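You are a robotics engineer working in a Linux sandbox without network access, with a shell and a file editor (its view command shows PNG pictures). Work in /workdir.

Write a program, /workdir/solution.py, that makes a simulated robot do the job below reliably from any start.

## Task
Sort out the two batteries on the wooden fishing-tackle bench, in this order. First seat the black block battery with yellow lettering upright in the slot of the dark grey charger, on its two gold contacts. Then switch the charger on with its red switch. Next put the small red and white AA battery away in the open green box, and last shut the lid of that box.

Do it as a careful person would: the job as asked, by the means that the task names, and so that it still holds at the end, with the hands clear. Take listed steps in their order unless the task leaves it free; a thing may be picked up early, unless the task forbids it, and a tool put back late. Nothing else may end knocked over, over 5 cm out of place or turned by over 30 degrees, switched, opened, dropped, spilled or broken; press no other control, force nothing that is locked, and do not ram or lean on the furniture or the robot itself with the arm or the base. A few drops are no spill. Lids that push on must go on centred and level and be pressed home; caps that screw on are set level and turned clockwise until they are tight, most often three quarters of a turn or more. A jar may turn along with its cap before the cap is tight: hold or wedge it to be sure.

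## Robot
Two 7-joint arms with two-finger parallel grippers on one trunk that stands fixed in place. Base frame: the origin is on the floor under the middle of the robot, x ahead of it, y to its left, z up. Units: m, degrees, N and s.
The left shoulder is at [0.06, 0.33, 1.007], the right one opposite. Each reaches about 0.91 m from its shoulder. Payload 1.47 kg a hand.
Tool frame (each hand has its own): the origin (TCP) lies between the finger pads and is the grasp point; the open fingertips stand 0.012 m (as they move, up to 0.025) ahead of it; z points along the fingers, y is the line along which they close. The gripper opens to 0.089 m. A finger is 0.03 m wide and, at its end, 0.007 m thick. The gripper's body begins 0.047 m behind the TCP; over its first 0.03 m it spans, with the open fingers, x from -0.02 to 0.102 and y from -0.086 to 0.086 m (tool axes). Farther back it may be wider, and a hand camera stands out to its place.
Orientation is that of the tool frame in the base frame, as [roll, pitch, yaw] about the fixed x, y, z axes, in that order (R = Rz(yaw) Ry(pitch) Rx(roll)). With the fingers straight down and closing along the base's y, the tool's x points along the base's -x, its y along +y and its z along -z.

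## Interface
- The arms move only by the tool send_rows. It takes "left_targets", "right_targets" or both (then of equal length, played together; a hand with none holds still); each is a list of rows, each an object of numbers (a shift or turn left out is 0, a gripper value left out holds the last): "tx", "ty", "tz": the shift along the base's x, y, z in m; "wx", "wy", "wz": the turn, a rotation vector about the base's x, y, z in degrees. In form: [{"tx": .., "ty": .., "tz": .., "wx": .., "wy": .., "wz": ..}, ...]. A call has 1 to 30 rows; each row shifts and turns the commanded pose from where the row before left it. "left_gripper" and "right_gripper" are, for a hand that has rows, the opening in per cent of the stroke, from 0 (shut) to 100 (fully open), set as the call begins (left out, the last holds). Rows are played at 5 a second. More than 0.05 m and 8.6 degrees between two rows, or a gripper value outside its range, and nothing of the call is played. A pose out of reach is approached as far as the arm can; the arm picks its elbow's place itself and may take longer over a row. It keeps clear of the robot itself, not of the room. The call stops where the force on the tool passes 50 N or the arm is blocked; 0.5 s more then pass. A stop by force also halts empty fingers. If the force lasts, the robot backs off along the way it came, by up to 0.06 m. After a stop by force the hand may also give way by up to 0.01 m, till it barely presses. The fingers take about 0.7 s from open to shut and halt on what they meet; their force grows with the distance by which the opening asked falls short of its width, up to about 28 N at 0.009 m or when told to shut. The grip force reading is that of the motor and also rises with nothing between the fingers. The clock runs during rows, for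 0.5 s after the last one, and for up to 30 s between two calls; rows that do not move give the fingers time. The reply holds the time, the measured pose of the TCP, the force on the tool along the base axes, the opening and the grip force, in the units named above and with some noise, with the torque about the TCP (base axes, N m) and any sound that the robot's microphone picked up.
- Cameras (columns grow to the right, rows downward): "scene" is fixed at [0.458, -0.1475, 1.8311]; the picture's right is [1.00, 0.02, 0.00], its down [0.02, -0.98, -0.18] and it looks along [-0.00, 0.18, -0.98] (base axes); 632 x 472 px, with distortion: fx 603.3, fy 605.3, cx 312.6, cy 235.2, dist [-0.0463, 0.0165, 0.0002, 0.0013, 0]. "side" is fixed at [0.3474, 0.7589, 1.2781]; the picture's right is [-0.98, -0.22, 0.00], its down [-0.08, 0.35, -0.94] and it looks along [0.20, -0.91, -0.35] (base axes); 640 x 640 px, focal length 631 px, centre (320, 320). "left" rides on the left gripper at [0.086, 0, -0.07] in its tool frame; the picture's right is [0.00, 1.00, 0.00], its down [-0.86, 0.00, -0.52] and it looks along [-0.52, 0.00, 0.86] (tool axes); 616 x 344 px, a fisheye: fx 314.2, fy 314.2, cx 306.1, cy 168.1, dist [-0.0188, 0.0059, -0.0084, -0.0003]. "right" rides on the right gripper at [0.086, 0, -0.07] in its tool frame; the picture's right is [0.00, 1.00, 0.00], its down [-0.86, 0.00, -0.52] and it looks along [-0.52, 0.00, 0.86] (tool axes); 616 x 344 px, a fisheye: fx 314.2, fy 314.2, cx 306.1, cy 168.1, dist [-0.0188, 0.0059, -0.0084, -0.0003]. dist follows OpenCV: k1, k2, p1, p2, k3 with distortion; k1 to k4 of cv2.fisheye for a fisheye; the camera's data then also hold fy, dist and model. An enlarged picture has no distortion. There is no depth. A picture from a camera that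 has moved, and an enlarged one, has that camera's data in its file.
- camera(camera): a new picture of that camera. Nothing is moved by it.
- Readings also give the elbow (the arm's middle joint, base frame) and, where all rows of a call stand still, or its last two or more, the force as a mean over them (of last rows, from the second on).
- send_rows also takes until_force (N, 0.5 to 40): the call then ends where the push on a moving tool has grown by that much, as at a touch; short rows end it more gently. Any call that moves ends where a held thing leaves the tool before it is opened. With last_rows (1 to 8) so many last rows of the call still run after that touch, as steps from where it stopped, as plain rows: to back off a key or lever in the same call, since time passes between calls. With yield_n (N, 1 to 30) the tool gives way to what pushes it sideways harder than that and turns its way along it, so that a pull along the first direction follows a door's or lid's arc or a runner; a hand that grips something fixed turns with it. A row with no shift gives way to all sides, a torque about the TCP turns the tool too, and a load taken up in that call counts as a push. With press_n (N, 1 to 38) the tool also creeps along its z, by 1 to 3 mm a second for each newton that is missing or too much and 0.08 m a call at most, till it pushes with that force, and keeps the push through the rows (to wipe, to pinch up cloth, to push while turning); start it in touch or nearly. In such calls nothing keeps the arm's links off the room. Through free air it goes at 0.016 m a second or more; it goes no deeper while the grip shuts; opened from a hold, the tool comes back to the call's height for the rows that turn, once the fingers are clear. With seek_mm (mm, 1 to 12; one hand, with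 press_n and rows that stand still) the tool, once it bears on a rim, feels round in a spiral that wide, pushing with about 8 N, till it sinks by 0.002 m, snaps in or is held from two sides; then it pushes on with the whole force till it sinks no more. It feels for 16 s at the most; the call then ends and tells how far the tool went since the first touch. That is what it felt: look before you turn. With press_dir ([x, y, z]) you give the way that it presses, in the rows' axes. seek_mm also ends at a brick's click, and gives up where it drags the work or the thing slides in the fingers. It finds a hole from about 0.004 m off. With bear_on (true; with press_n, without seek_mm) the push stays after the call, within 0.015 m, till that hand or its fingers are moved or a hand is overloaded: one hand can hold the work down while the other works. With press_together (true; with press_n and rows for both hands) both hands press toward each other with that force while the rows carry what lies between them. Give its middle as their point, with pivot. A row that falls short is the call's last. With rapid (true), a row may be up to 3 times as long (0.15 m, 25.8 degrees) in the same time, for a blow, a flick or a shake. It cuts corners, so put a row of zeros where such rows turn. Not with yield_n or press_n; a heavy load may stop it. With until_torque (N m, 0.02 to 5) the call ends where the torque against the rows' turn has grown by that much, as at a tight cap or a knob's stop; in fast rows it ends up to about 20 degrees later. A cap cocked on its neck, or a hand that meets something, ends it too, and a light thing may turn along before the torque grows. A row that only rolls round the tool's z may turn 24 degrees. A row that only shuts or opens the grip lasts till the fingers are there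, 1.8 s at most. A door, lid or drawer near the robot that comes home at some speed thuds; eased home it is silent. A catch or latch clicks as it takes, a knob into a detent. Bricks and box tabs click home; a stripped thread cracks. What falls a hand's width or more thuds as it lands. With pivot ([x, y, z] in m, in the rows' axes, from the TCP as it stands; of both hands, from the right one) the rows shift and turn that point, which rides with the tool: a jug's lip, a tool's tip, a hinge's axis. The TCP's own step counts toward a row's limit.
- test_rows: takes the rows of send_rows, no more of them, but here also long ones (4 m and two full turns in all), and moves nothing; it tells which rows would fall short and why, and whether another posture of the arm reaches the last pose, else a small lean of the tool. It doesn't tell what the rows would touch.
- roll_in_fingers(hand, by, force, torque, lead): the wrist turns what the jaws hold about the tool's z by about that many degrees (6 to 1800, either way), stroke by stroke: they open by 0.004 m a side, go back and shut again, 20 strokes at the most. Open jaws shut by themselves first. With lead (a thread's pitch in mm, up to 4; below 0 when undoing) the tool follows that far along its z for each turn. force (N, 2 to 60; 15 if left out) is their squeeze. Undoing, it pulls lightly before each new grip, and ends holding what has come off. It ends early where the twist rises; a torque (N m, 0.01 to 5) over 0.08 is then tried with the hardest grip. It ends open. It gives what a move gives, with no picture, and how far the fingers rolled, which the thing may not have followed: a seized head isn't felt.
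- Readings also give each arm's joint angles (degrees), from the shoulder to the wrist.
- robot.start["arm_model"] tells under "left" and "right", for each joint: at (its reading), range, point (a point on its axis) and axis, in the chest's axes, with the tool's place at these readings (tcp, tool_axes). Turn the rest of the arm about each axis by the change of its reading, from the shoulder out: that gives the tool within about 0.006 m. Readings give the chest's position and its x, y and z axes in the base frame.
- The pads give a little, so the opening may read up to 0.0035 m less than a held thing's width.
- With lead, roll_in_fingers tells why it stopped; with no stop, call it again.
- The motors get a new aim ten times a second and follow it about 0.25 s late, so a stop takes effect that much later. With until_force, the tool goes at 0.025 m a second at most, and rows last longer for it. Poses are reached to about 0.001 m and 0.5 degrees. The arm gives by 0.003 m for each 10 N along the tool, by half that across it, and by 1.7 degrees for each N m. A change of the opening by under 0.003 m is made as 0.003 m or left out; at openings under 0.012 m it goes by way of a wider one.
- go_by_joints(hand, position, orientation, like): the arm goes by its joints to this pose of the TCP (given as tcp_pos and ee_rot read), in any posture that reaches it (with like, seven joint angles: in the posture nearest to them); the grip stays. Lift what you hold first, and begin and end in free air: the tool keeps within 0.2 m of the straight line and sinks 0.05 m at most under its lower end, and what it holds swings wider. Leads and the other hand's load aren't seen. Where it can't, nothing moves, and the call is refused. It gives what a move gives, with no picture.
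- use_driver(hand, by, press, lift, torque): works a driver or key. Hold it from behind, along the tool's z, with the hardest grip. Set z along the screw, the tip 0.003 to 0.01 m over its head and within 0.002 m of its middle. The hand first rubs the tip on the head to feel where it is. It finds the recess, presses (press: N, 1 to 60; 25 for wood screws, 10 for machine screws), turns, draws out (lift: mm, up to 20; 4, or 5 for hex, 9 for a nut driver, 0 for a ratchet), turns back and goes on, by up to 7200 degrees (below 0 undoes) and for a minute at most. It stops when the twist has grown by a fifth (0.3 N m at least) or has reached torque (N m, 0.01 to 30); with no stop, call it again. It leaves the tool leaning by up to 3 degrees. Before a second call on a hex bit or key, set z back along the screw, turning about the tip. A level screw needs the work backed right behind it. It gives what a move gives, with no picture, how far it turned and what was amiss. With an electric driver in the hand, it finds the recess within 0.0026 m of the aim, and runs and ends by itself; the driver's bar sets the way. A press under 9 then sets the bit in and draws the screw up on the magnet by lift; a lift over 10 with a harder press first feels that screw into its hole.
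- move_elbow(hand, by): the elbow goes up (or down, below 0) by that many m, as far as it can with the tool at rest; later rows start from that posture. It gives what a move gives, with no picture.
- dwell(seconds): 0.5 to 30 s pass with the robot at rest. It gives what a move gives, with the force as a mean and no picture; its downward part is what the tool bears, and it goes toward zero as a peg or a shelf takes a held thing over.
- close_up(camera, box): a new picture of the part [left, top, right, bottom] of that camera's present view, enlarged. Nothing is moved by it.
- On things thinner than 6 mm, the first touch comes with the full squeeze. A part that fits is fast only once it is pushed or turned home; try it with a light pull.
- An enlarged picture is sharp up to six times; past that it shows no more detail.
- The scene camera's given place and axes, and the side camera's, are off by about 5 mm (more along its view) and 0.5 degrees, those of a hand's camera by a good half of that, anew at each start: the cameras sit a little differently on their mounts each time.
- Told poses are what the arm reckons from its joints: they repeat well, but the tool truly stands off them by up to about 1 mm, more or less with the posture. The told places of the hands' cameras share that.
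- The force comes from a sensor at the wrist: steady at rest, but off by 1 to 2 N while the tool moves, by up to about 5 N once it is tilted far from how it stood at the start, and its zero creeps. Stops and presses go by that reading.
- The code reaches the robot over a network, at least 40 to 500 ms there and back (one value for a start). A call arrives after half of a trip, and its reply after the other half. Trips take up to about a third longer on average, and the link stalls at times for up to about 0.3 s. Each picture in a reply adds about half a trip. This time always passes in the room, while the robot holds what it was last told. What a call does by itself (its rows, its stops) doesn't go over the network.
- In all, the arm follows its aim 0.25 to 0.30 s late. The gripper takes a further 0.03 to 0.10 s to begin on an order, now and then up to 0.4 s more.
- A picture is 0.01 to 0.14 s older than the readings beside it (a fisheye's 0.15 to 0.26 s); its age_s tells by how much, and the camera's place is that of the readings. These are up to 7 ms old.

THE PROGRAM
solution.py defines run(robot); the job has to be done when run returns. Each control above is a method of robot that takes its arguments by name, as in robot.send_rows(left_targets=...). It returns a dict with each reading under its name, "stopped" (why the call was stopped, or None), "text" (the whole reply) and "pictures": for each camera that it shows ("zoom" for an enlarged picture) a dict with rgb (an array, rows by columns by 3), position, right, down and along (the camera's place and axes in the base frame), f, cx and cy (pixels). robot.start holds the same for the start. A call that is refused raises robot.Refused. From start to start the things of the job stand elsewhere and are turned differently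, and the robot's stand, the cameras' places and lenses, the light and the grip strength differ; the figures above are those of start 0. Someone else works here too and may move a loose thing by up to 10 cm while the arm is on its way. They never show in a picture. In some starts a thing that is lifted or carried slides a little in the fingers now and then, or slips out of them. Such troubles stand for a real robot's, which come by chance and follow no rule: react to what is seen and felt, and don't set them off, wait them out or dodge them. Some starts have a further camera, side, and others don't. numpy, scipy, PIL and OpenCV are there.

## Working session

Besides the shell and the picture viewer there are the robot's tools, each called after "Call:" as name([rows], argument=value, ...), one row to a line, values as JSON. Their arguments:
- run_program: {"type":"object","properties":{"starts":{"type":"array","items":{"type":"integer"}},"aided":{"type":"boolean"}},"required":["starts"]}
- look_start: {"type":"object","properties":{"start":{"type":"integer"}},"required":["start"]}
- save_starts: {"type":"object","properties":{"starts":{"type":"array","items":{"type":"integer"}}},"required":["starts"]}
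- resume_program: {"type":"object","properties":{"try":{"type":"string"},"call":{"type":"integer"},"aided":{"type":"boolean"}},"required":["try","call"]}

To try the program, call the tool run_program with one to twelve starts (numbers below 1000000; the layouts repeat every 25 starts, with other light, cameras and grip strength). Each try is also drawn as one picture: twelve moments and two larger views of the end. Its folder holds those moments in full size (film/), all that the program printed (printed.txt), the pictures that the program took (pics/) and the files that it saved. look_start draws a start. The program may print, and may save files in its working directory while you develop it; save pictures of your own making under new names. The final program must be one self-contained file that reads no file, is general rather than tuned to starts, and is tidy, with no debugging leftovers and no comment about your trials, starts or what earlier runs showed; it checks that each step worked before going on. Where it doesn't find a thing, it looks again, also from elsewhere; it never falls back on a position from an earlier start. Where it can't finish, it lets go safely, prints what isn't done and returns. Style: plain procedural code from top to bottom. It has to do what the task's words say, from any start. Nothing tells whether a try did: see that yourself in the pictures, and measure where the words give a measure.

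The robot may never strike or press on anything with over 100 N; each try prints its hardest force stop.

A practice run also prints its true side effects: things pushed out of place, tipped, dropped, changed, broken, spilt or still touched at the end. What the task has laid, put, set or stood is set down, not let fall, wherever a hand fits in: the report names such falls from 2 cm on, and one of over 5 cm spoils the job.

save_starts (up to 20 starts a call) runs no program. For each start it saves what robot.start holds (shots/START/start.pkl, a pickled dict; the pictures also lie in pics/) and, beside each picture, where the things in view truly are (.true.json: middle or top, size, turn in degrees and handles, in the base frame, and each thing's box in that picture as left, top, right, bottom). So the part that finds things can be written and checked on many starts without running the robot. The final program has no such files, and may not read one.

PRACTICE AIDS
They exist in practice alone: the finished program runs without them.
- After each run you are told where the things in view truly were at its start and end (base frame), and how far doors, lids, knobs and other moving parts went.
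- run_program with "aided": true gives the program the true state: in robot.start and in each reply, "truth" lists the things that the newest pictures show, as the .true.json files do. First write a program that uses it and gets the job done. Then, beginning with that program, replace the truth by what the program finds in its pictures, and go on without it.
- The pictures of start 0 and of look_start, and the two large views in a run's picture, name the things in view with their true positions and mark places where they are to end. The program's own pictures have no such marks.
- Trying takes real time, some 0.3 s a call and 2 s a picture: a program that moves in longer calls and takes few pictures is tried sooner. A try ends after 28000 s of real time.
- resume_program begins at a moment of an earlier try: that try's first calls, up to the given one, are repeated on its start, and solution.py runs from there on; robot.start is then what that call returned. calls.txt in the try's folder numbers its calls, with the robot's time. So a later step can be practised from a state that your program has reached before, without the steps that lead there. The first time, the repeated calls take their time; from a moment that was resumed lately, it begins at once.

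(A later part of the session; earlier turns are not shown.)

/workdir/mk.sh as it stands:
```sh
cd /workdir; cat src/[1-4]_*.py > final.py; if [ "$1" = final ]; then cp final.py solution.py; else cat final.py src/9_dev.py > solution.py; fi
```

```bash
cd /workdir; cat src/4_act.py
```

```text
# ---------------------------------------------------------------- moving

FULLY_OPEN = 0.0887
PUSHES = (6, 12, 20, 29, 38)
ATTEMPTS = 10


def call(job, control, **arguments):
    try:
        reply = getattr(job["robot"], control)(**arguments)
    except job["robot"].Refused as refusal:
        raise RuntimeError(f"{control} was refused: {refusal}")
    if "left_tcp_pos" in reply:
        job["reading"] = reply
    return reply


def pose_in(reading, hand):
    turn = Rotation.from_euler("xyz", reading[hand + "_ee_rot"], degrees=True).as_rotvec(degrees=True)
    return frame(reading[hand + "_tcp_pos"], turn)


def tool_pose(job, hand):
    return pose_in(job["reading"], hand)


def width_of(job, hand):
    return job["reading"][hand + "_width"]


def still(count):
    return [{"tz": 0.0}] * count


def rows_through(poses):
    steps = np.hstack([np.diff(poses[:, :3, 3], axis=0), turn_between(poses[:-1], poses[1:])])
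    return [dict(zip(("tx", "ty", "tz", "wx", "wy", "wz"), step.tolist())) for step in steps]


def move(job, hand, poses, step=0.03, touch=None):
    """Play rows through these poses. With touch (N), the move may end early; gives why it stopped, or None."""
    start = tool_pose(job, hand)
    rows = rows_through(np.array([start, *interpolate(job, hand, [start, *poses], step)])) + still(2)
    guard = {"until_force": touch} if touch else {}
    for first in range(0, len(rows), 30):
        stopped = call(job, "send_rows", **{hand + "_targets": rows[first:first + 30]}, **guard)["stopped"]
        if stopped:
            return stopped
    return None


def is_at(job, hand, pose, distance, angle):
    now = tool_pose(job, hand)
    return gap(now, pose) < distance and np.linalg.norm(turn_between(now, pose)) < angle


def reach(job, hand, poses, step=0.03, touch=None):
    """A move that has to arrive; a small miss is made up for."""
    stopped = move(job, hand, poses, step, touch)
    if not stopped and not is_at(job, hand, poses[-1], 0.002, 1) and is_at(job, hand, poses[-1], 0.03, 10):
        stopped = move(job, hand, poses[-1:], step, touch)
    if stopped:
        raise RuntimeError(f"the {hand} hand was held up: {stopped}")
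    if not is_at(job, hand, poses[-1], 0.005, 3):
        raise RuntimeError(f"the {hand} hand fell short of its aim")


def set_opening(job, hand, width):
    percent = float(np.clip(100 * width / FULLY_OPEN, 0, 100))
    call(job, "send_rows", **{hand + "_targets": still(5), hand + "_gripper": percent})


def load_of(job, hand):
    """The parts of what the hand holds, in the tool's frame."""
    held = job["held"]
    return placed(shape(held["name"]), held["in_tool"]) if held and held["hand"] == hand else []


def travel(job, hand, goal):
    load = load_of(job, hand)
    way = route(job, hand, tool_pose(job, hand), goal, width_of(job, hand), obstacles(job), load)
    if way is None:
        raise RuntimeError(f"there is no clear way for the {hand} hand")
    reach(job, hand, way, 0.02 if load else 0.035)


def roomiest(job, hand, poses, boxes=None):
    """The first of these tool poses with ample room, or else the one with the most."""
    room = clearance(job, hand, poses, width_of(job, hand), boxes or obstacles(job), load_of(job, hand))
    if room.max() < 0.003:
        raise RuntimeError(f"there is no room for the {hand} hand")
    return poses[np.minimum(room, 0.02).argmax()]


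def rest_pose(hand):
    return from_coordinates([0.27, 0.36 if hand == "left" else -0.36, 1.13, 0, 0, 0])


def park(job, hand):
    """Take the hand back beside the bench and give the arm its elbow-up posture again."""
    rest = rest_pose(hand)
    if not is_at(job, hand, rest, 0.01, 5):
        travel(job, hand, rest)
    joints = solve_arm(job, hand, rest[None])[0][0]
    if np.abs(joints - job["reading"][hand + "_joint angles"]).max() > 20:
        call(job, "go_by_joints", hand=hand, position=rest[:3, 3].tolist(), orientation=[180, 0, 0], like=joints.tolist())
    if width_of(job, hand) < 0.085:
        set_opening(job, hand, FULLY_OPEN)


def press(job, hand, aim, forces, enough):
    """Set the shut fingers down at about this pose and press harder and harder till it is enough.

    enough is asked with the height above the pose and with how far the fingers have sunk since they touched.
    """
    def height():
        return tool_pose(job, hand)[2, 3] - aim[2, 3]

    reach(job, hand, [shifted(aim, (0, 0, 0.03))], 0.01, touch=3)
    touched = move(job, hand, [shifted(aim, (0, 0, -0.012))], 0.002, touch=2)
    first, done = height(), False
    for force in forces if touched and first < 0.012 else ():
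        move(job, hand, [shifted(tool_pose(job, hand), (0, 0, -0.004 - 0.0006 * force))], 0.001, touch=force)
        done = enough(height(), first - height())
        if done:
            break
    reach(job, hand, [shifted(aim, (0, 0, 0.05))], 0.01)
    return done


# ---------------------------------------------------------------- looking

STILL_THERE, FOUND, CERTAIN = 0.4, 0.5, 0.65
LOOK_RADIUS = {"block": 0.075, "cell": 0.055, "charger": 0.11}


def set_right(job, camera, picture, reading):
    """A picture with its camera's place corrected, and with the hand that it shows."""
    if camera == "scene":
        return dict(picture, camera=camera, position=picture["position"] + job["scene_offset"])
    tool = pose_in(reading, camera)
    parts = [dict(p, colour="slot") for p in hand_shape(reading[camera + "_width"])] + load_of(job, camera)
    position = picture["position"] - tool[:3, :3] @ job["lens_errors"][camera]
    return dict(picture, camera=camera, position=position, hand=placed(parts, tool))


def view(job, camera):
    picture = call(job, "camera", camera=camera)["pictures"][camera]
    return set_right(job, camera, picture, job["reading"])


def close_view(job, camera, name, pose):
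    """An enlarged picture of a thing that is taken to be at this pose."""
    lens, middle = job["robot"].start["pictures"][camera], (pose @ shape(name)[0]["pose"])[:3, 3]
    if camera in HANDS:
        now = tool_pose(job, camera) @ job["mounts"][camera]
        lens = dict(lens, position=now[:3, 3], right=now[:3, 0], down=now[:3, 1], along=now[:3, 2])
    u, v = project(lens, middle)
    half = max(20, lens["f"] * np.arctan(LOOK_RADIUS[name] / np.linalg.norm(middle - lens["position"])))
    rows, columns = lens["rgb"].shape[:2]
    box = np.clip([u - half, v - half, u + half, v + half], 0, [columns, rows] * 2).round().astype(int)
    if min(box[2:] - box[:2]) < 30:
        return view(job, camera)
    picture = call(job, "close_up", camera=camera, box=box.tolist())["pictures"]["zoom"]
    return set_right(job, camera, picture, job["reading"])


def note(job, name, pose):
    """Keep a thing's pose; what is stowed in it goes along."""
    job["things"][name] = pose
    for battery, (holder, within) in job["stowed"].items():
        if holder == name:
            job["things"][battery] = pose @ within


def stow(job, name, holder, pose):
    job["things"][name] = pose
    job["stowed"][name] = (holder, np.linalg.inv(job["things"][holder]) @ pose)


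def over_box(job, pose):
    return "box" in job["things"] and np.abs((np.linalg.inv(job["things"]["box"]) @ pose)[:2, 3]).max() < 0.054


def seek_holder(job, picture, name, lid):
    """The best pose of the charger or the box in a picture, its match, and the lid's angle that was assumed."""
    inside = [battery for battery, (holder, _) in job["stowed"].items() if holder == name]
    parts = [p for p in shape(name, lid) if not (inside and p["colour"] == "contact")]
    return search(picture, name, parts, obstacles(job, [name, "lantern"] + inside)) + (lid,)


def find_holder(job, picture, name):
    """Search a picture for the charger or the box and note where it is. Tells whether it was there."""
    lids = (LID_OPEN, 0) if name == "box" else (job["lid"],)
    pose, score, lid = max((seek_holder(job, picture, name, lid) for lid in lids), key=lambda fit: fit[1])
    if score > FOUND:
        job["lid"] = lid
        note(job, name, pose)
    return score > FOUND


def find_battery(job, picture, name):
    """Search a picture for a battery, and make sure of each likely spot in an enlarged one."""
    others, ruled_out = obstacles(job, [name, "lantern"]), []
    for _ in range(3):
        pose, score = search(picture, name, shape(name), others + ruled_out)
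        if score < STILL_THERE:
            break
        ruled_out += [dict(p, half=p["half"] + 0.01) for p in placed(shape(name), pose)]
        if name == "cell" and over_box(job, pose):
            ray = picture["position"] - pose[:3, 3]
            pose = shifted(pose, BOX_FLOOR * ray / ray[2])
        zoom = close_view(job, picture["camera"], name, pose)
        pose, score = refine(zoom, shape(name), pose, others, 0.005)
        wrapper = points_in(pose, (0, 0, CELL_SIZE[2] / 2), 0.75 * CELL_SIZE)
        if score > CERTAIN and (name == "block" or share_of(zoom, "scarlet", wrapper) > 0.16):
            job["things"][name] = pose
            if name == "cell" and over_box(job, pose):
                stow(job, name, "box", pose)
            return True
    return name == "block" and find_in_slot(job, picture["camera"])


def find_in_slot(job, camera):
    """Note the block as being in the charger if the slot's gold contacts are covered."""
    if "charger" not in job["things"]:
        return False
    zoom = close_view(job, camera, "charger", job["things"]["charger"])
    casing = [p for p in shape("charger") if p["colour"] != "contact"]
    pose, score = refine(zoom, casing, job["things"]["charger"], obstacles(job, ["charger", "lantern"]), 0.005)
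    covered = score > FOUND and share_of(zoom, "contact", points_in(pose, (0, 0, SLOT_FLOOR), (0.024, 0.054, 0))) < 0.12
    if covered:
        stow(job, "block", "charger", slot_poses(job)[0])
    return covered


def lookouts(job):
    """Hands and poses from which their cameras see the bench, beginning with the inside of the box."""
    stands = [("left", 0.5, 0.15, 40), ("right", 0.46, -0.12, 40), ("left", 0.66, 0.1, 30),
              ("right", 0.6, -0.12, 25), ("left", 0.55, 0.33, 30)]
    if "box" in job["things"]:
        stands.insert(0, ("right", *(job["things"]["box"][:2, 3] - (0.04, 0)), 30))
    poses = [(hand, from_coordinates([x, y, 1.1, 0, -lean, 0])) for hand, x, y, lean in stands]
    return [(hand, pose) for hand, pose in poses if clearance(job, hand, pose, FULLY_OPEN, obstacles(job)) > 0.02]


def survey(job, *needed):
    """Find everything anew from the scene camera, and what is needed but hidden with the hands' cameras."""
    def unseen(picture, names):
        return [name for name in names if not (find_battery if name in BATTERIES else find_holder)(job, picture, name)]

    loose = [name for name in BATTERIES if name in needed or name not in job["stowed"]]
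    for name in loose:
        job["things"].pop(name, None)
        job["stowed"].pop(name, None)
    picture = view(job, "scene")
    job["bare"] = bare_wood(picture)
    missing = [name for name in unseen(picture, ["charger", "box"] + loose) if name in needed or name not in BATTERIES]
    for hand, pose in lookouts(job) if missing else ():
        if missing:
            travel(job, hand, pose)
            missing = unseen(view(job, hand), missing)
            park(job, hand)
    for name in needed:
        if name in missing:
            raise RuntimeError(f"the {name} is nowhere to be seen")


def keep_track(job):
    """With an arm over the bench: note it if the charger or the box plainly shows somewhere else nearby."""
    picture = view(job, "scene")
    for name in sorted({"charger", "box"} & set(job["things"])):
        before = job["things"][name]
        if refine(picture, shape(name, job["lid"]), before, obstacles(job, [name, "lantern"]), 0.008)[1] < STILL_THERE:
            pose, score, _ = seek_holder(job, picture, name, job["lid"])
            if score > CERTAIN and gap(pose, before) < 0.15:
                note(job, name, pose)


def look_at(job, hand, name, lids=None):
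    """Correct a thing's pose from close by and give the picture. Fails if it is no longer about where it was."""
    pose = job["things"][name]
    picture = view(job, hand) if name == "box" else close_view(job, hand, name, pose)
    others = obstacles(job, [name, "lantern"])
    fit, score, lid = max((refine(picture, shape(name, lid), pose, others, reach) + (lid,)
                           for lid in lids or [job["lid"]] for reach in (0.005, 0.012)), key=lambda fit: fit[1])
    if score < STILL_THERE or gap(fit, pose) > 0.02:
        raise RuntimeError(f"the {name} is not where it was")
    job["lid"] = lid
    note(job, name, fit)
    return picture


def first_look(job):
    """Set the hand cameras right by their fingers and the scene camera by them, and find the lantern."""
    start = job["robot"].start
    near, views = [], [dict(picture) for picture in start["pictures"].values()]
    for hand in HANDS:
        reach(job, hand, [frame(rest_pose(hand)[:3, 3] + (0.13, 0, 0.02), (0, -50, 0)) @ DOWN])
        views.append(view(job, hand))
        reach(job, hand, [rest_pose(hand)])
        pair = [dict(start["pictures"][hand]), views[-1]]
        job["lens_errors"][hand] = lens_error(pair, pose_in(start, hand), start[hand + "_width"])
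        near.append(set_right(job, hand, start["pictures"][hand], start))
    lantern = find_lantern(views)
    if lantern is not None:
        job["things"]["lantern"] = lantern
    survey(job)
    offsets = []
    for name, picture in itertools.product(sorted(set(job["things"]) - {"lantern"}), near):
        pose = job["things"][name]
        fit, score = refine(picture, shape(name, job["lid"]), pose, obstacles(job, [name, "lantern"]), 0.01)
        if score > CERTAIN and gap(fit, pose) < 0.03:
            offsets.append(fit[:3, 3] - pose[:3, 3])
    if len(offsets) >= 3:
        job["scene_offset"] = np.median(offsets, 0)


# ---------------------------------------------------------------- taking and leaving

def check_grip(job):
    held = job["held"]
    if abs(width_of(job, held["hand"]) - held["across"] + 0.0015) > 0.004:
        raise RuntimeError(f"the {held['name']} is not in the fingers as it should be")


def take(job, name, plan):
    """Go to a thing, looking again at each stage, grip it and lift it clear."""
    hand, things = plan["hand"], job["things"]
    landmark = job["stowed"][name][0] if name in job["stowed"] else name
    set_opening(job, hand, plan["take"])
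    travel(job, hand, backed_off(things[name] @ plan["pose"], 0.08, plan["slant"]))
    for height in (0.04 if name == "block" else 0.022, 0):
        look_at(job, hand, landmark)
        aim = things[name] @ plan["pose"]
        level = backed_off(aim, tool_pose(job, hand)[2, 3] - aim[2, 3], plan["slant"])
        reach(job, hand, [level, backed_off(aim, height, plan["slant"])], 0.005, touch=3)
    if landmark == "block":
        look_at(job, hand, name)
        if gap(things[name] @ plan["pose"], aim) > 0.006:
            raise RuntimeError("the block is not between the fingers")
    set_opening(job, hand, 0)
    job["held"] = dict(plan, name=name, in_tool=np.linalg.inv(plan["pose"]))
    job["stowed"].pop(name, None)
    del things[name]
    check_grip(job)
    clear = shifted(tool_pose(job, hand), (0, 0, 0.008))
    reach(job, hand, [clear, backed_off(clear, 0.027, plan["slant"])], 0.008)
    keep_track(job)
    check_grip(job)


def holding_at(job, pose, above=0.0):
    """The tool pose that holds the load so far above this pose."""
    return shifted(pose @ np.linalg.inv(job["held"]["in_tool"]), (0, 0, above))


def lower(job, pose):
    """Bring what is held down onto this pose by touch. Gives how far above the pose it came to rest."""
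    hand = job["held"]["hand"]
    check_grip(job)
    stopped = move(job, hand, [holding_at(job, pose, 0.008)], 0.004, touch=3)
    stopped = stopped or move(job, hand, [holding_at(job, pose, -0.012)], 0.0015, touch=3)
    check_grip(job)
    if not stopped:
        raise RuntimeError(f"the {job['held']['name']} met nothing to rest on")
    return tool_pose(job, hand)[2, 3] - holding_at(job, pose)[2, 3]


def let_go(job):
    held = job["held"]
    hand = held["hand"]
    job["things"][held["name"]] = tool_pose(job, hand) @ held["in_tool"]
    set_opening(job, hand, held["leave"])
    job["held"] = None
    reach(job, hand, [shifted(tool_pose(job, hand), (0, 0, 0.07))], 0.012)


def set_aside(job, spot):
    """Stand what is held on a free spot of the bench."""
    hand = job["held"]["hand"]
    travel(job, hand, holding_at(job, spot, 0.035))
    if lower(job, spot) > 0.02:
        raise RuntimeError(f"something is in the way of the {job['held']['name']}")
    let_go(job)
    park(job, hand)


def fetch(job, name, holder, goals, without):
    """Get a battery into a hand that can bring it to its holder, by way of a free spot if need be.

    Gives the hand and the battery's goal in the holder's frame.
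    """
    for _ in range(3):
        plan = plan_delivery(job, name, goals(job), obstacles(job, without))
        if plan is None:
            raise RuntimeError(f"there is no way to grip the {name}")
        within = np.linalg.inv(job["things"][holder]) @ plan["goal"]
        take(job, name, plan)
        if plan["final"]:
            return plan["hand"], within
        set_aside(job, plan["goal"])
        survey(job, name, holder)
    raise RuntimeError(f"the {name} can't be brought within reach")


def free_the_hand(job):
    """Set down what is still held after a setback, where it stands or else on a free spot."""
    held = job["held"]
    hand = held["hand"]
    call(job, "send_rows", **{hand + "_targets": still(6)})
    load = tool_pose(job, hand) @ held["in_tool"]
    if width_of(job, hand) < 0.006:
        job["held"] = None
    elif load[2, 3] < BENCH + 0.005:
        let_go(job)
    else:
        held["across"] = width_of(job, hand)
        reach(job, hand, [shifted(tool_pose(job, hand), (0, 0, 0.025))], 0.01)
        yaw = np.degrees(np.arctan2(load[1, 0], load[0, 0]))
        places = free_places(job, held["name"], load[:3, 3])
        if not places:
            raise RuntimeError("there is no free spot on the bench")
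        tool = roomiest(job, hand, holding_at(job, frame(places, (0, 0, yaw)), 0.035))
        set_aside(job, shifted(tool @ held["in_tool"], (0, 0, -0.035)))


def withdraw(job):
    """End with both hands empty and beside the bench."""
    if job["held"]:
        keep_track(job)
        free_the_hand(job)
    for hand in HANDS:
        if tool_pose(job, hand)[2, 3] < BENCH + 0.2:
            ways = np.array([backed_off(tool_pose(job, hand), 0.04, slant) for slant in (0, 1)])
            room = clearance(job, hand, ways, width_of(job, hand), obstacles(job, BATTERIES))
            move(job, hand, [ways[room.argmax()]], 0.01)
            keep_track(job)
        park(job, hand)


def give_up(job):
    """Leave the bench as well as can be: a load that finds no better place is set down where it hangs."""
    for _ in range(3):
        try:
            withdraw(job)
            return
        except RuntimeError:
            if job["held"]:
                hand = job["held"]["hand"]
                move(job, hand, [shifted(tool_pose(job, hand), (0, 0, -0.2))], 0.004, touch=3)
                set_opening(job, hand, job["held"]["leave"])
                job["held"] = None


# ---------------------------------------------------------------- the four steps

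def seat_block(job):
    survey(job, "block", "charger")
    hand, within = fetch(job, "block", "charger", slot_poses, ["block", "charger"])
    things = job["things"]
    above = holding_at(job, things["charger"] @ within, 0.02)
    back = -above[:3, 0] * (1, 1, 0) / np.linalg.norm(above[:2, 0])
    ways = [distance * back + (0, aside, up) for up in (0, 0.04, 0.1) for distance in (0.135, 0.11) for aside in (0, 0.04, -0.04, 0.08)]
    travel(job, hand, roomiest(job, hand, shifted(above, ways)))
    look_at(job, hand, "charger")
    travel(job, hand, holding_at(job, things["charger"] @ within, 0.04))
    for nudge in [(0, 0), *itertools.product((-0.003, 0.003), repeat=2)]:
        goal = things["charger"] @ frame((*nudge, 0)) @ within
        reach(job, hand, [holding_at(job, goal, 0.04)], 0.01)
        if lower(job, goal) < 0.0135:
            break
        reach(job, hand, [holding_at(job, goal, 0.04)], 0.01)
    else:
        raise RuntimeError("the block keeps landing on the slot's rim")
    let_go(job)
    stow(job, "block", "charger", things["charger"] @ within)
    look_at(job, hand, "charger")
    set_opening(job, hand, 0)
    top = point_of(things["charger"], (0, 0, SLOT_FLOOR + BLOCK_SIZE[2]))
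    if not press(job, hand, tip_at(tool_pose(job, hand), top), (6, 12), lambda height, _: abs(height) < 0.004):
        raise RuntimeError("the block does not sit on the slot's floor")


def display_lit(job, hand):
    """Look at the charger from above its front and tell whether its display shows figures."""
    views = job["things"]["charger"] @ frame([(-0.09, y, z) for z in (0.13, 0.16, 0.2) for y in (0, 0.04)], (0, -30, 0)) @ DOWN
    travel(job, hand, roomiest(job, hand, views))
    picture = look_at(job, hand, "charger")
    points = points_in(job["things"]["charger"], (-0.062, 0.02, 0.0305), (0.018, 0.046, 0))
    light = sample(colour_map(picture, "light"), picture, points)
    return np.mean(light < np.percentile(light, 80) - 0.45) > 0.1


def switch_on(job):
    survey(job, "charger")
    hand, tool = plan_rocker(job)
    if not display_lit(job, hand):
        set_opening(job, hand, 0)
        aim = job["things"]["charger"] @ tool
        travel(job, hand, shifted(aim, (0, 0, 0.05)))
        press(job, hand, aim, PUSHES, lambda height, sunk: sunk > 0.002 or height < -0.004)
        travel(job, hand, shifted(aim, (-0.03, 0, 0.09)))
        set_opening(job, hand, FULLY_OPEN)
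        if not display_lit(job, hand):
            raise RuntimeError("the display stays blank")


def stow_cell(job):
    survey(job, "cell", "box")
    if "cell" in job["stowed"]:
        return
    hand, within = fetch(job, "cell", "box", box_poses, ["cell"])
    things = job["things"]
    travel(job, hand, holding_at(job, things["box"] @ within, 0.068))
    look_at(job, hand, "box")
    goal = things["box"] @ within
    reach(job, hand, [holding_at(job, goal, 0.06)], 0.01)
    if lower(job, goal) > 0.02:
        raise RuntimeError("the cell did not reach the bottom of the box")
    let_go(job)
    look_at(job, hand, "box")
    look_at(job, hand, "cell")
    if not over_box(job, things["cell"]):
        raise RuntimeError("the cell is not in the box")
    stow(job, "cell", "box", things["cell"])


def shut_lid(job):
    survey(job, "box")
    hand, arc = plan_lid(job)
    things = job["things"]
    if job["lid"]:
        set_opening(job, hand, CAGE)
        travel(job, hand, shifted(things["box"] @ arc[0], (0, 0, 0.045)))
        look_at(job, hand, "box")
        reach(job, hand, [shifted(things["box"] @ arc[0], (0, 0, up)) for up in (0.035, 0)], 0.005, touch=3)
        move(job, hand, things["box"] @ arc[1:], 0.006, touch=12)
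        end = tool_pose(job, hand)
        reach(job, hand, [shifted(end, things["box"][:3, :3] @ (0, -0.012, up)) for up in (0.004, 0.04)], 0.004)
        reach(job, hand, [shifted(things["box"] @ arc[-1], (0, 0, 0.11))], 0.015)
    else:
        travel(job, hand, shifted(things["box"] @ arc[-1], (0, 0, 0.11)))
    look_at(job, hand, "box", (LID_OPEN, 0))
    if job["lid"]:
        raise RuntimeError("the lid is still open")
    set_opening(job, hand, 0)
    spots = [things["box"] @ tip_at(arc[-1], (x, y, HINGE[2])) for y in (-0.04, -0.01, 0.015) for x in (-0.038, 0.038)]
    knob = solids("box", things["box"], 0)[-1:]
    aim = roomiest(job, hand, np.array(spots), obstacles(job, ["box", "cell"]) + knob)
    travel(job, hand, shifted(aim, (0, 0, 0.06)))
    if not press(job, hand, aim, PUSHES, lambda height, _: abs(height) < 0.004):
        raise RuntimeError("the lid does not go home")


STEPS = (("look the bench over", first_look), ("seat the block battery in the charger", seat_block),
         ("switch the charger on", switch_on), ("put the AA battery in the box", stow_cell),
         ("shut the lid of the box", shut_lid), ("take the hands clear", withdraw))


def run(robot):
    job = {"robot": robot, "reading": robot.start, "things": {}, "stowed": {}, "held": None, "lid": LID_OPEN,
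           "scene_offset": np.zeros(3), "lens_errors": {}, "arms": {}, "mounts": {}}
    for hand in HANDS:
        lens = robot.start["pictures"][hand]
        camera = frame(lens["position"])
        camera[:3, :3] = np.array([lens["right"], lens["down"], lens["along"]]).T
        job["mounts"][hand] = np.linalg.inv(tool_pose(job, hand)) @ camera
        job["lens_errors"][hand] = np.zeros(3)
        job["arms"][hand] = read_arm(robot.start, hand)
    for number, (task, step) in enumerate(STEPS):
        for _ in range(ATTEMPTS):
            try:
                withdraw(job)
                step(job)
                break
            except RuntimeError as trouble:
                print(f"Setback while trying to {task}: {trouble}")
        else:
            give_up(job)
            print("Not done:", "; ".join(task for task, _ in STEPS[number:-1] or STEPS[-1:]))
            return
    print("All done.")
```

```bash
cd /workdir; cat src/9_dev.py; cat t_tip.py; cat rl.py; ls runs | tail -30
```

```text
# ---- development hooks
import pickle as _pk, time as _tm
VERBOSE=False
_D={'n':0,'truth':{},'t0':_tm.process_time()}
_KEY={'block':'sounder battery','cell':'aa battery','box':'lure box','charger':'battery charger bay'}
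def _log(*a): print('[%d]'%_D['n'],*a)
def _terr(name,p):
    t=_D['truth'].get(_KEY.get(name))
    if not t: return 'at %s'%(p[:3,3].round(3),)
    xy=(t.get('centre') or t['top'])[:2]; yaw=t['yaw']+(90 if name=='charger' else 0); m=180 if name in('block','cell') else 360
    return 'err %s %.1f'%(((p[:2,3]-xy)*1000).round(1),(np.degrees(np.arctan2(p[1,0],p[0,0]))-yaw+m/2)%m-m/2)
def _why(s): return '' if not s else 'TOUCH' if 'changed by' in s else 'SLIP '+s[8:17] if 'left the tool' in s else s[:150]
_call=call
def call(job,control,**k):
    r=_call(job,control,**k); _D['n']+=1
    if r.get('pictures'):
        old=_D['truth']; _D['truth']={t['name']:t for t in r.get('truth',[])}
        pic=list(r['pictures'].values())[0]
        st={a:job[a] for a in('things','held','lid','stowed','lens_errors','scene_offset')}
        _pk.dump(dict(pic={a:b for a,b in pic.items() if a!='rgb'},cam=k['camera'],truth=r.get('truth'),state=st,tool={h:(tool_pose(job,h),width_of(job,h)) for h in HANDS}),open('p%03d.pkl'%_D['n'],'wb'))
        hd=job['held']
        if hd and _KEY[hd['name']] in _D['truth']:
            t=_D['truth'][_KEY[hd['name']]]; c=point_of(tool_pose(job,hd['hand'])@hd['in_tool'],shape(hd['name'])[0]['pose'][:3,3]); d=(np.array(t['centre'])-c)*1000
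            if np.abs(d).max()>2.5 or t['tilt']>2: _log('HELD off',d.round(1),'tilt',t['tilt'])
    h='left' if 'left_targets' in k else 'right' if 'right_targets' in k else None
    if h and control=='send_rows' and (r['stopped'] or 'heard' in r or 'press_n' in k or VERBOSE):
        _log('  ',h[0],r[h+'_tcp_pos'],'F',r[h+'_contact_force'],'w',r[h+'_width'],k.get('press_n',''),r.get('heard',''),_why(r['stopped']),'t=%.1f'%r['clock'],r[h+'_joint angles'] if VERBOSE else '')
    return r
_refine=refine
def refine(*a,**k):
    r=_refine(*a,**k)
    if not(len(a)>4 and a[4]==0.012 and r[1]<_D['score']): _D['score']=r[1]; _D['fit']=r[0]
    return r
_search=search
def search(pic,name,*a):
    r=_search(pic,name,*a); _D.setdefault('s',[]).append(round(float(r[1]),2)); return r
_fh=find_holder
def find_holder(job,pic,name,*a):
    _D['s']=[]; ok=_fh(job,pic,name,*a)
    if (not ok and not a) or (ok and (a or max(_D['s'])<0.65)) or VERBOSE: _log('find',pic['camera'],name,a,_D['s'],ok and _terr(name,job['things'][name]),'lid',job['lid'])
    return ok
_fb=find_battery
def find_battery(job,pic,name):
    _D['s']=[]; ok=_fb(job,pic,name)
    if not ok or len(_D['s'])>1 or _D['score']<0.8 or name in job['stowed'] or VERBOSE: _log('find',pic['camera'],name,_D['s'],'%.2f'%_D['score'],ok and _terr(name,job['things'][name]),list(job['stowed']))
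    return ok
_kt=keep_track
def keep_track(job):
    b=dict(job['things']); _kt(job)
    for n in ('box','charger'):
        if n in b and b[n] is not job['things'][n]: _log('TRACKED',n,'moved %.3f'%gap(b[n],job['things'][n]),_terr(n,job['things'][n]))
_look=look_at
def look_at(job,hand,name,*a,**k):
    try: return _look(job,hand,name,*a,**k)
    finally: _log('look',hand[0],name,'%.2f'%_D['score'],_terr(name,_D['fit']),'lid %d'%job['lid'] if name=='box' else '')
_take=take
def take(job,name,plan):
    _log('take',name,plan['hand'],'final' if plan['final'] else 'STAGE','room %.3f'%plan['room'],'w',plan['across'],'slant',plan['slant'],to_coordinates(job,plan['hand'],job['things'][name]@plan['pose']).round(2),'->',to_coordinates(job,plan['hand'],plan['goal']@plan['pose']).round(2),_terr(name,job['things'][name]))
    _take(job,name,plan); _log('lifted t=%.1f'%job['reading']['clock'],job['reading'][plan['hand']+'_grip_force'])
_lower=lower
def lower(job,pose,*a,**k):
    h=job['held']['hand']
    if 'truth' in job['robot'].start: close_view(job,h,job['held']['name'],tool_pose(job,h)@job['held']['in_tool'])
    r=_lower(job,pose,*a,**k); _log('lower',round(r,4)); return r
_press=press
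def press(job,hand,aim,forces,enough):
    def e(h,k): _log('press height %.4f sunk %.4f'%(h,k)); return enough(h,k)
    return _press(job,hand,aim,forces,e)
_lens=lens_error
def lens_error(*a):
    r=_lens(*a); _log('lens',(r*1000).round(1),'%.2f'%_D['score']); return r
_first=first_look
def first_look(job):
    _first(job); _log('offset',job['scene_offset'].round(4),'lantern',(job['things']['lantern']-job['things']['charger'])[:2,3].round(3) if 'lantern' in job['things'] else None)
_run=run
def run(robot):
    np.set_printoptions(suppress=True,linewidth=200); _run(robot); print('cpu %.0f'%(_tm.process_time()-_D['t0']))
_run2=run
def run(robot):
    import sys,io
    o=sys.stdout; sys.stdout=open('log.txt','w',buffering=1)
    try: _run2(robot)
    finally:
        sys.stdout.close(); sys.stdout=o; print(''.join(l.replace('Setback while trying to ','')[:110].rstrip()+'\n' for l in open('log.txt') if not l.startswith('[')))

def _tip(job):
    survey(job,"block")
    rest=frame((0,0.025,0.0225),(90,0,0))
    pose=job["things"]["block"]; spots=frame(free_places(job,"block",pose[:3,3])[0],[(0,0,y) for y in range(0,360,30)])@rest
    plan=plan_transfer(job,"block",pose,spots,obstacles(job,["block"])+[part((0.6,0,BENCH-0.05),(2,2,0.1))]); plan['final']=False
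    take(job,"block",plan); travel(job,plan['hand'],holding_at(job,plan['goal'],0.035))
    lower(job,plan['goal']); let_go(job); park(job,plan['hand'])
    close_view(job,'scene','block',plan['goal'])
    c=point_of(plan['goal'],(0,0,0.025)); h='left'
    for a in (0,90,180,270):
        t=frame(c)@frame(turn=(0,0,np.degrees(np.arctan2(plan['goal'][1,0],plan['goal'][0,0]))+a))@frame((0.03,0,0.13),(0,10,0))@DOWN
        if clearance(job,h,t,FULLY_OPEN,obstacles(job))>0.02: travel(job,h,t); close_view(job,h,'block',plan['goal'])
STEPS=(STEPS[0],("tip",_tip),STEPS[-1])
# load a run's pictures with their pickled meta
import sys,pickle,glob,os,json
exec(open('src/1_shapes.py').read()+open('src/2_see.py').read()+open('src/3_plan.py').read())
from PIL import Image
np.set_printoptions(suppress=True,linewidth=200,precision=4)
def load(run):
    ps=sorted(glob.glob(f'{run}/p[0-9]*.pkl')); fs=sorted(f for f in glob.glob(f'{run}/pics/*.png') if not os.path.basename(f).startswith('000'))
    out={}
    for p,f in zip(ps,fs):
        d=pickle.load(open(p,'rb')); d['pic']['rgb']=np.array(Image.open(f).convert('RGB')); d['file']=f
        if d['cam'] in HANDS:
            T,w=d['tool'][d['cam']]; hd=d['state']['held']; ld=placed(shape(hd['name']),hd['in_tool']) if hd and hd['hand']==d['cam'] else []
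            d['pic']['hand']=placed([dict(q,colour='slot') for q in hand_shape(w)]+ld,T); d['pic']['position']=d['pic']['position']-T[:3,:3]@d['state']['lens_errors'][d['cam']]
        else: d['pic']['position']=d['pic']['position']+d['state']['scene_offset']
        out[int(os.path.basename(p)[1:-4])]=d
    return out
def tp(d):
    T={t['name']:t for t in d['truth'] or []}; o={}
    for n,k in [('block','sounder battery'),('cell','aa battery'),('box','lure box')]:
        if k in T: o[n]=frame((*T[k]['centre'][:2],T[k]['foot_top_z'][0]),(0,0,T[k]['yaw']))
    if 'battery charger bay' in T:
        b=T['battery charger bay']; o['charger']=frame((*b['top'][:2],0.8),(0,0,b['yaw']+90))
    return o
def draw(img,pic,parts,col):
    for b in parts:
        c=np.array(list(itertools.product((-1,1),repeat=3)))*b['half']
        for i in range(8):
            for j in range(i):
                if bin(i^j).count('1')==1:
                    u,v=project(pic,carry_points(b['pose'],np.linspace(c[i],c[j],8)))
                    cv2.polylines(img,[np.clip(np.stack([u,v],1)*8,-1e6,1e6).astype(np.int32)],False,col,1,cv2.LINE_AA,3)
def drawpairs(img,pic,pairs):
    for c,i,o,w,_ in pairs:
        for P,col in((i,(0,255,0)),(o,(0,0,255))):
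            if len(P):
                for u,v in zip(*project(pic,P)): cv2.circle(img,(int(u),int(v)),2,col,-1)
def show(imgs,cols=3,sz=520):
    imgs=[cv2.resize(i,(sz,int(sz*i.shape[0]/i.shape[1]))) for i in imgs]; h=max(i.shape[0] for i in imgs)
    W=np.zeros((h*((len(imgs)+cols-1)//cols),sz*cols,3),np.uint8)
    for k,i in enumerate(imgs): W[h*(k//cols):h*(k//cols)+i.shape[0],sz*(k%cols):sz*(k%cols+1)]=i
    Image.fromarray(W).save('pics/m.png')
008_start10
008_start11
008_start12
008_start16
008_start23
008_start6
008_start7
008_start8
008_start9
009_start13
009_start14
009_start18
009_start19
009_start20
009_start21
009_start24
009_start30
010_start13
010_start14
010_start15
010_start17
010_start18
010_start19
010_start20
010_start21
010_start22
010_start23
010_start24
010_start8
011_start18
```

```bash
cd /workdir; sed -i 's/(0.024, 0.054, 0))) < 0.12/(0.024, 0.054, 0))) < 0.1/' src/4_act.py; sh mk.sh; python -c "import solution"
```

```text
(no output)
```

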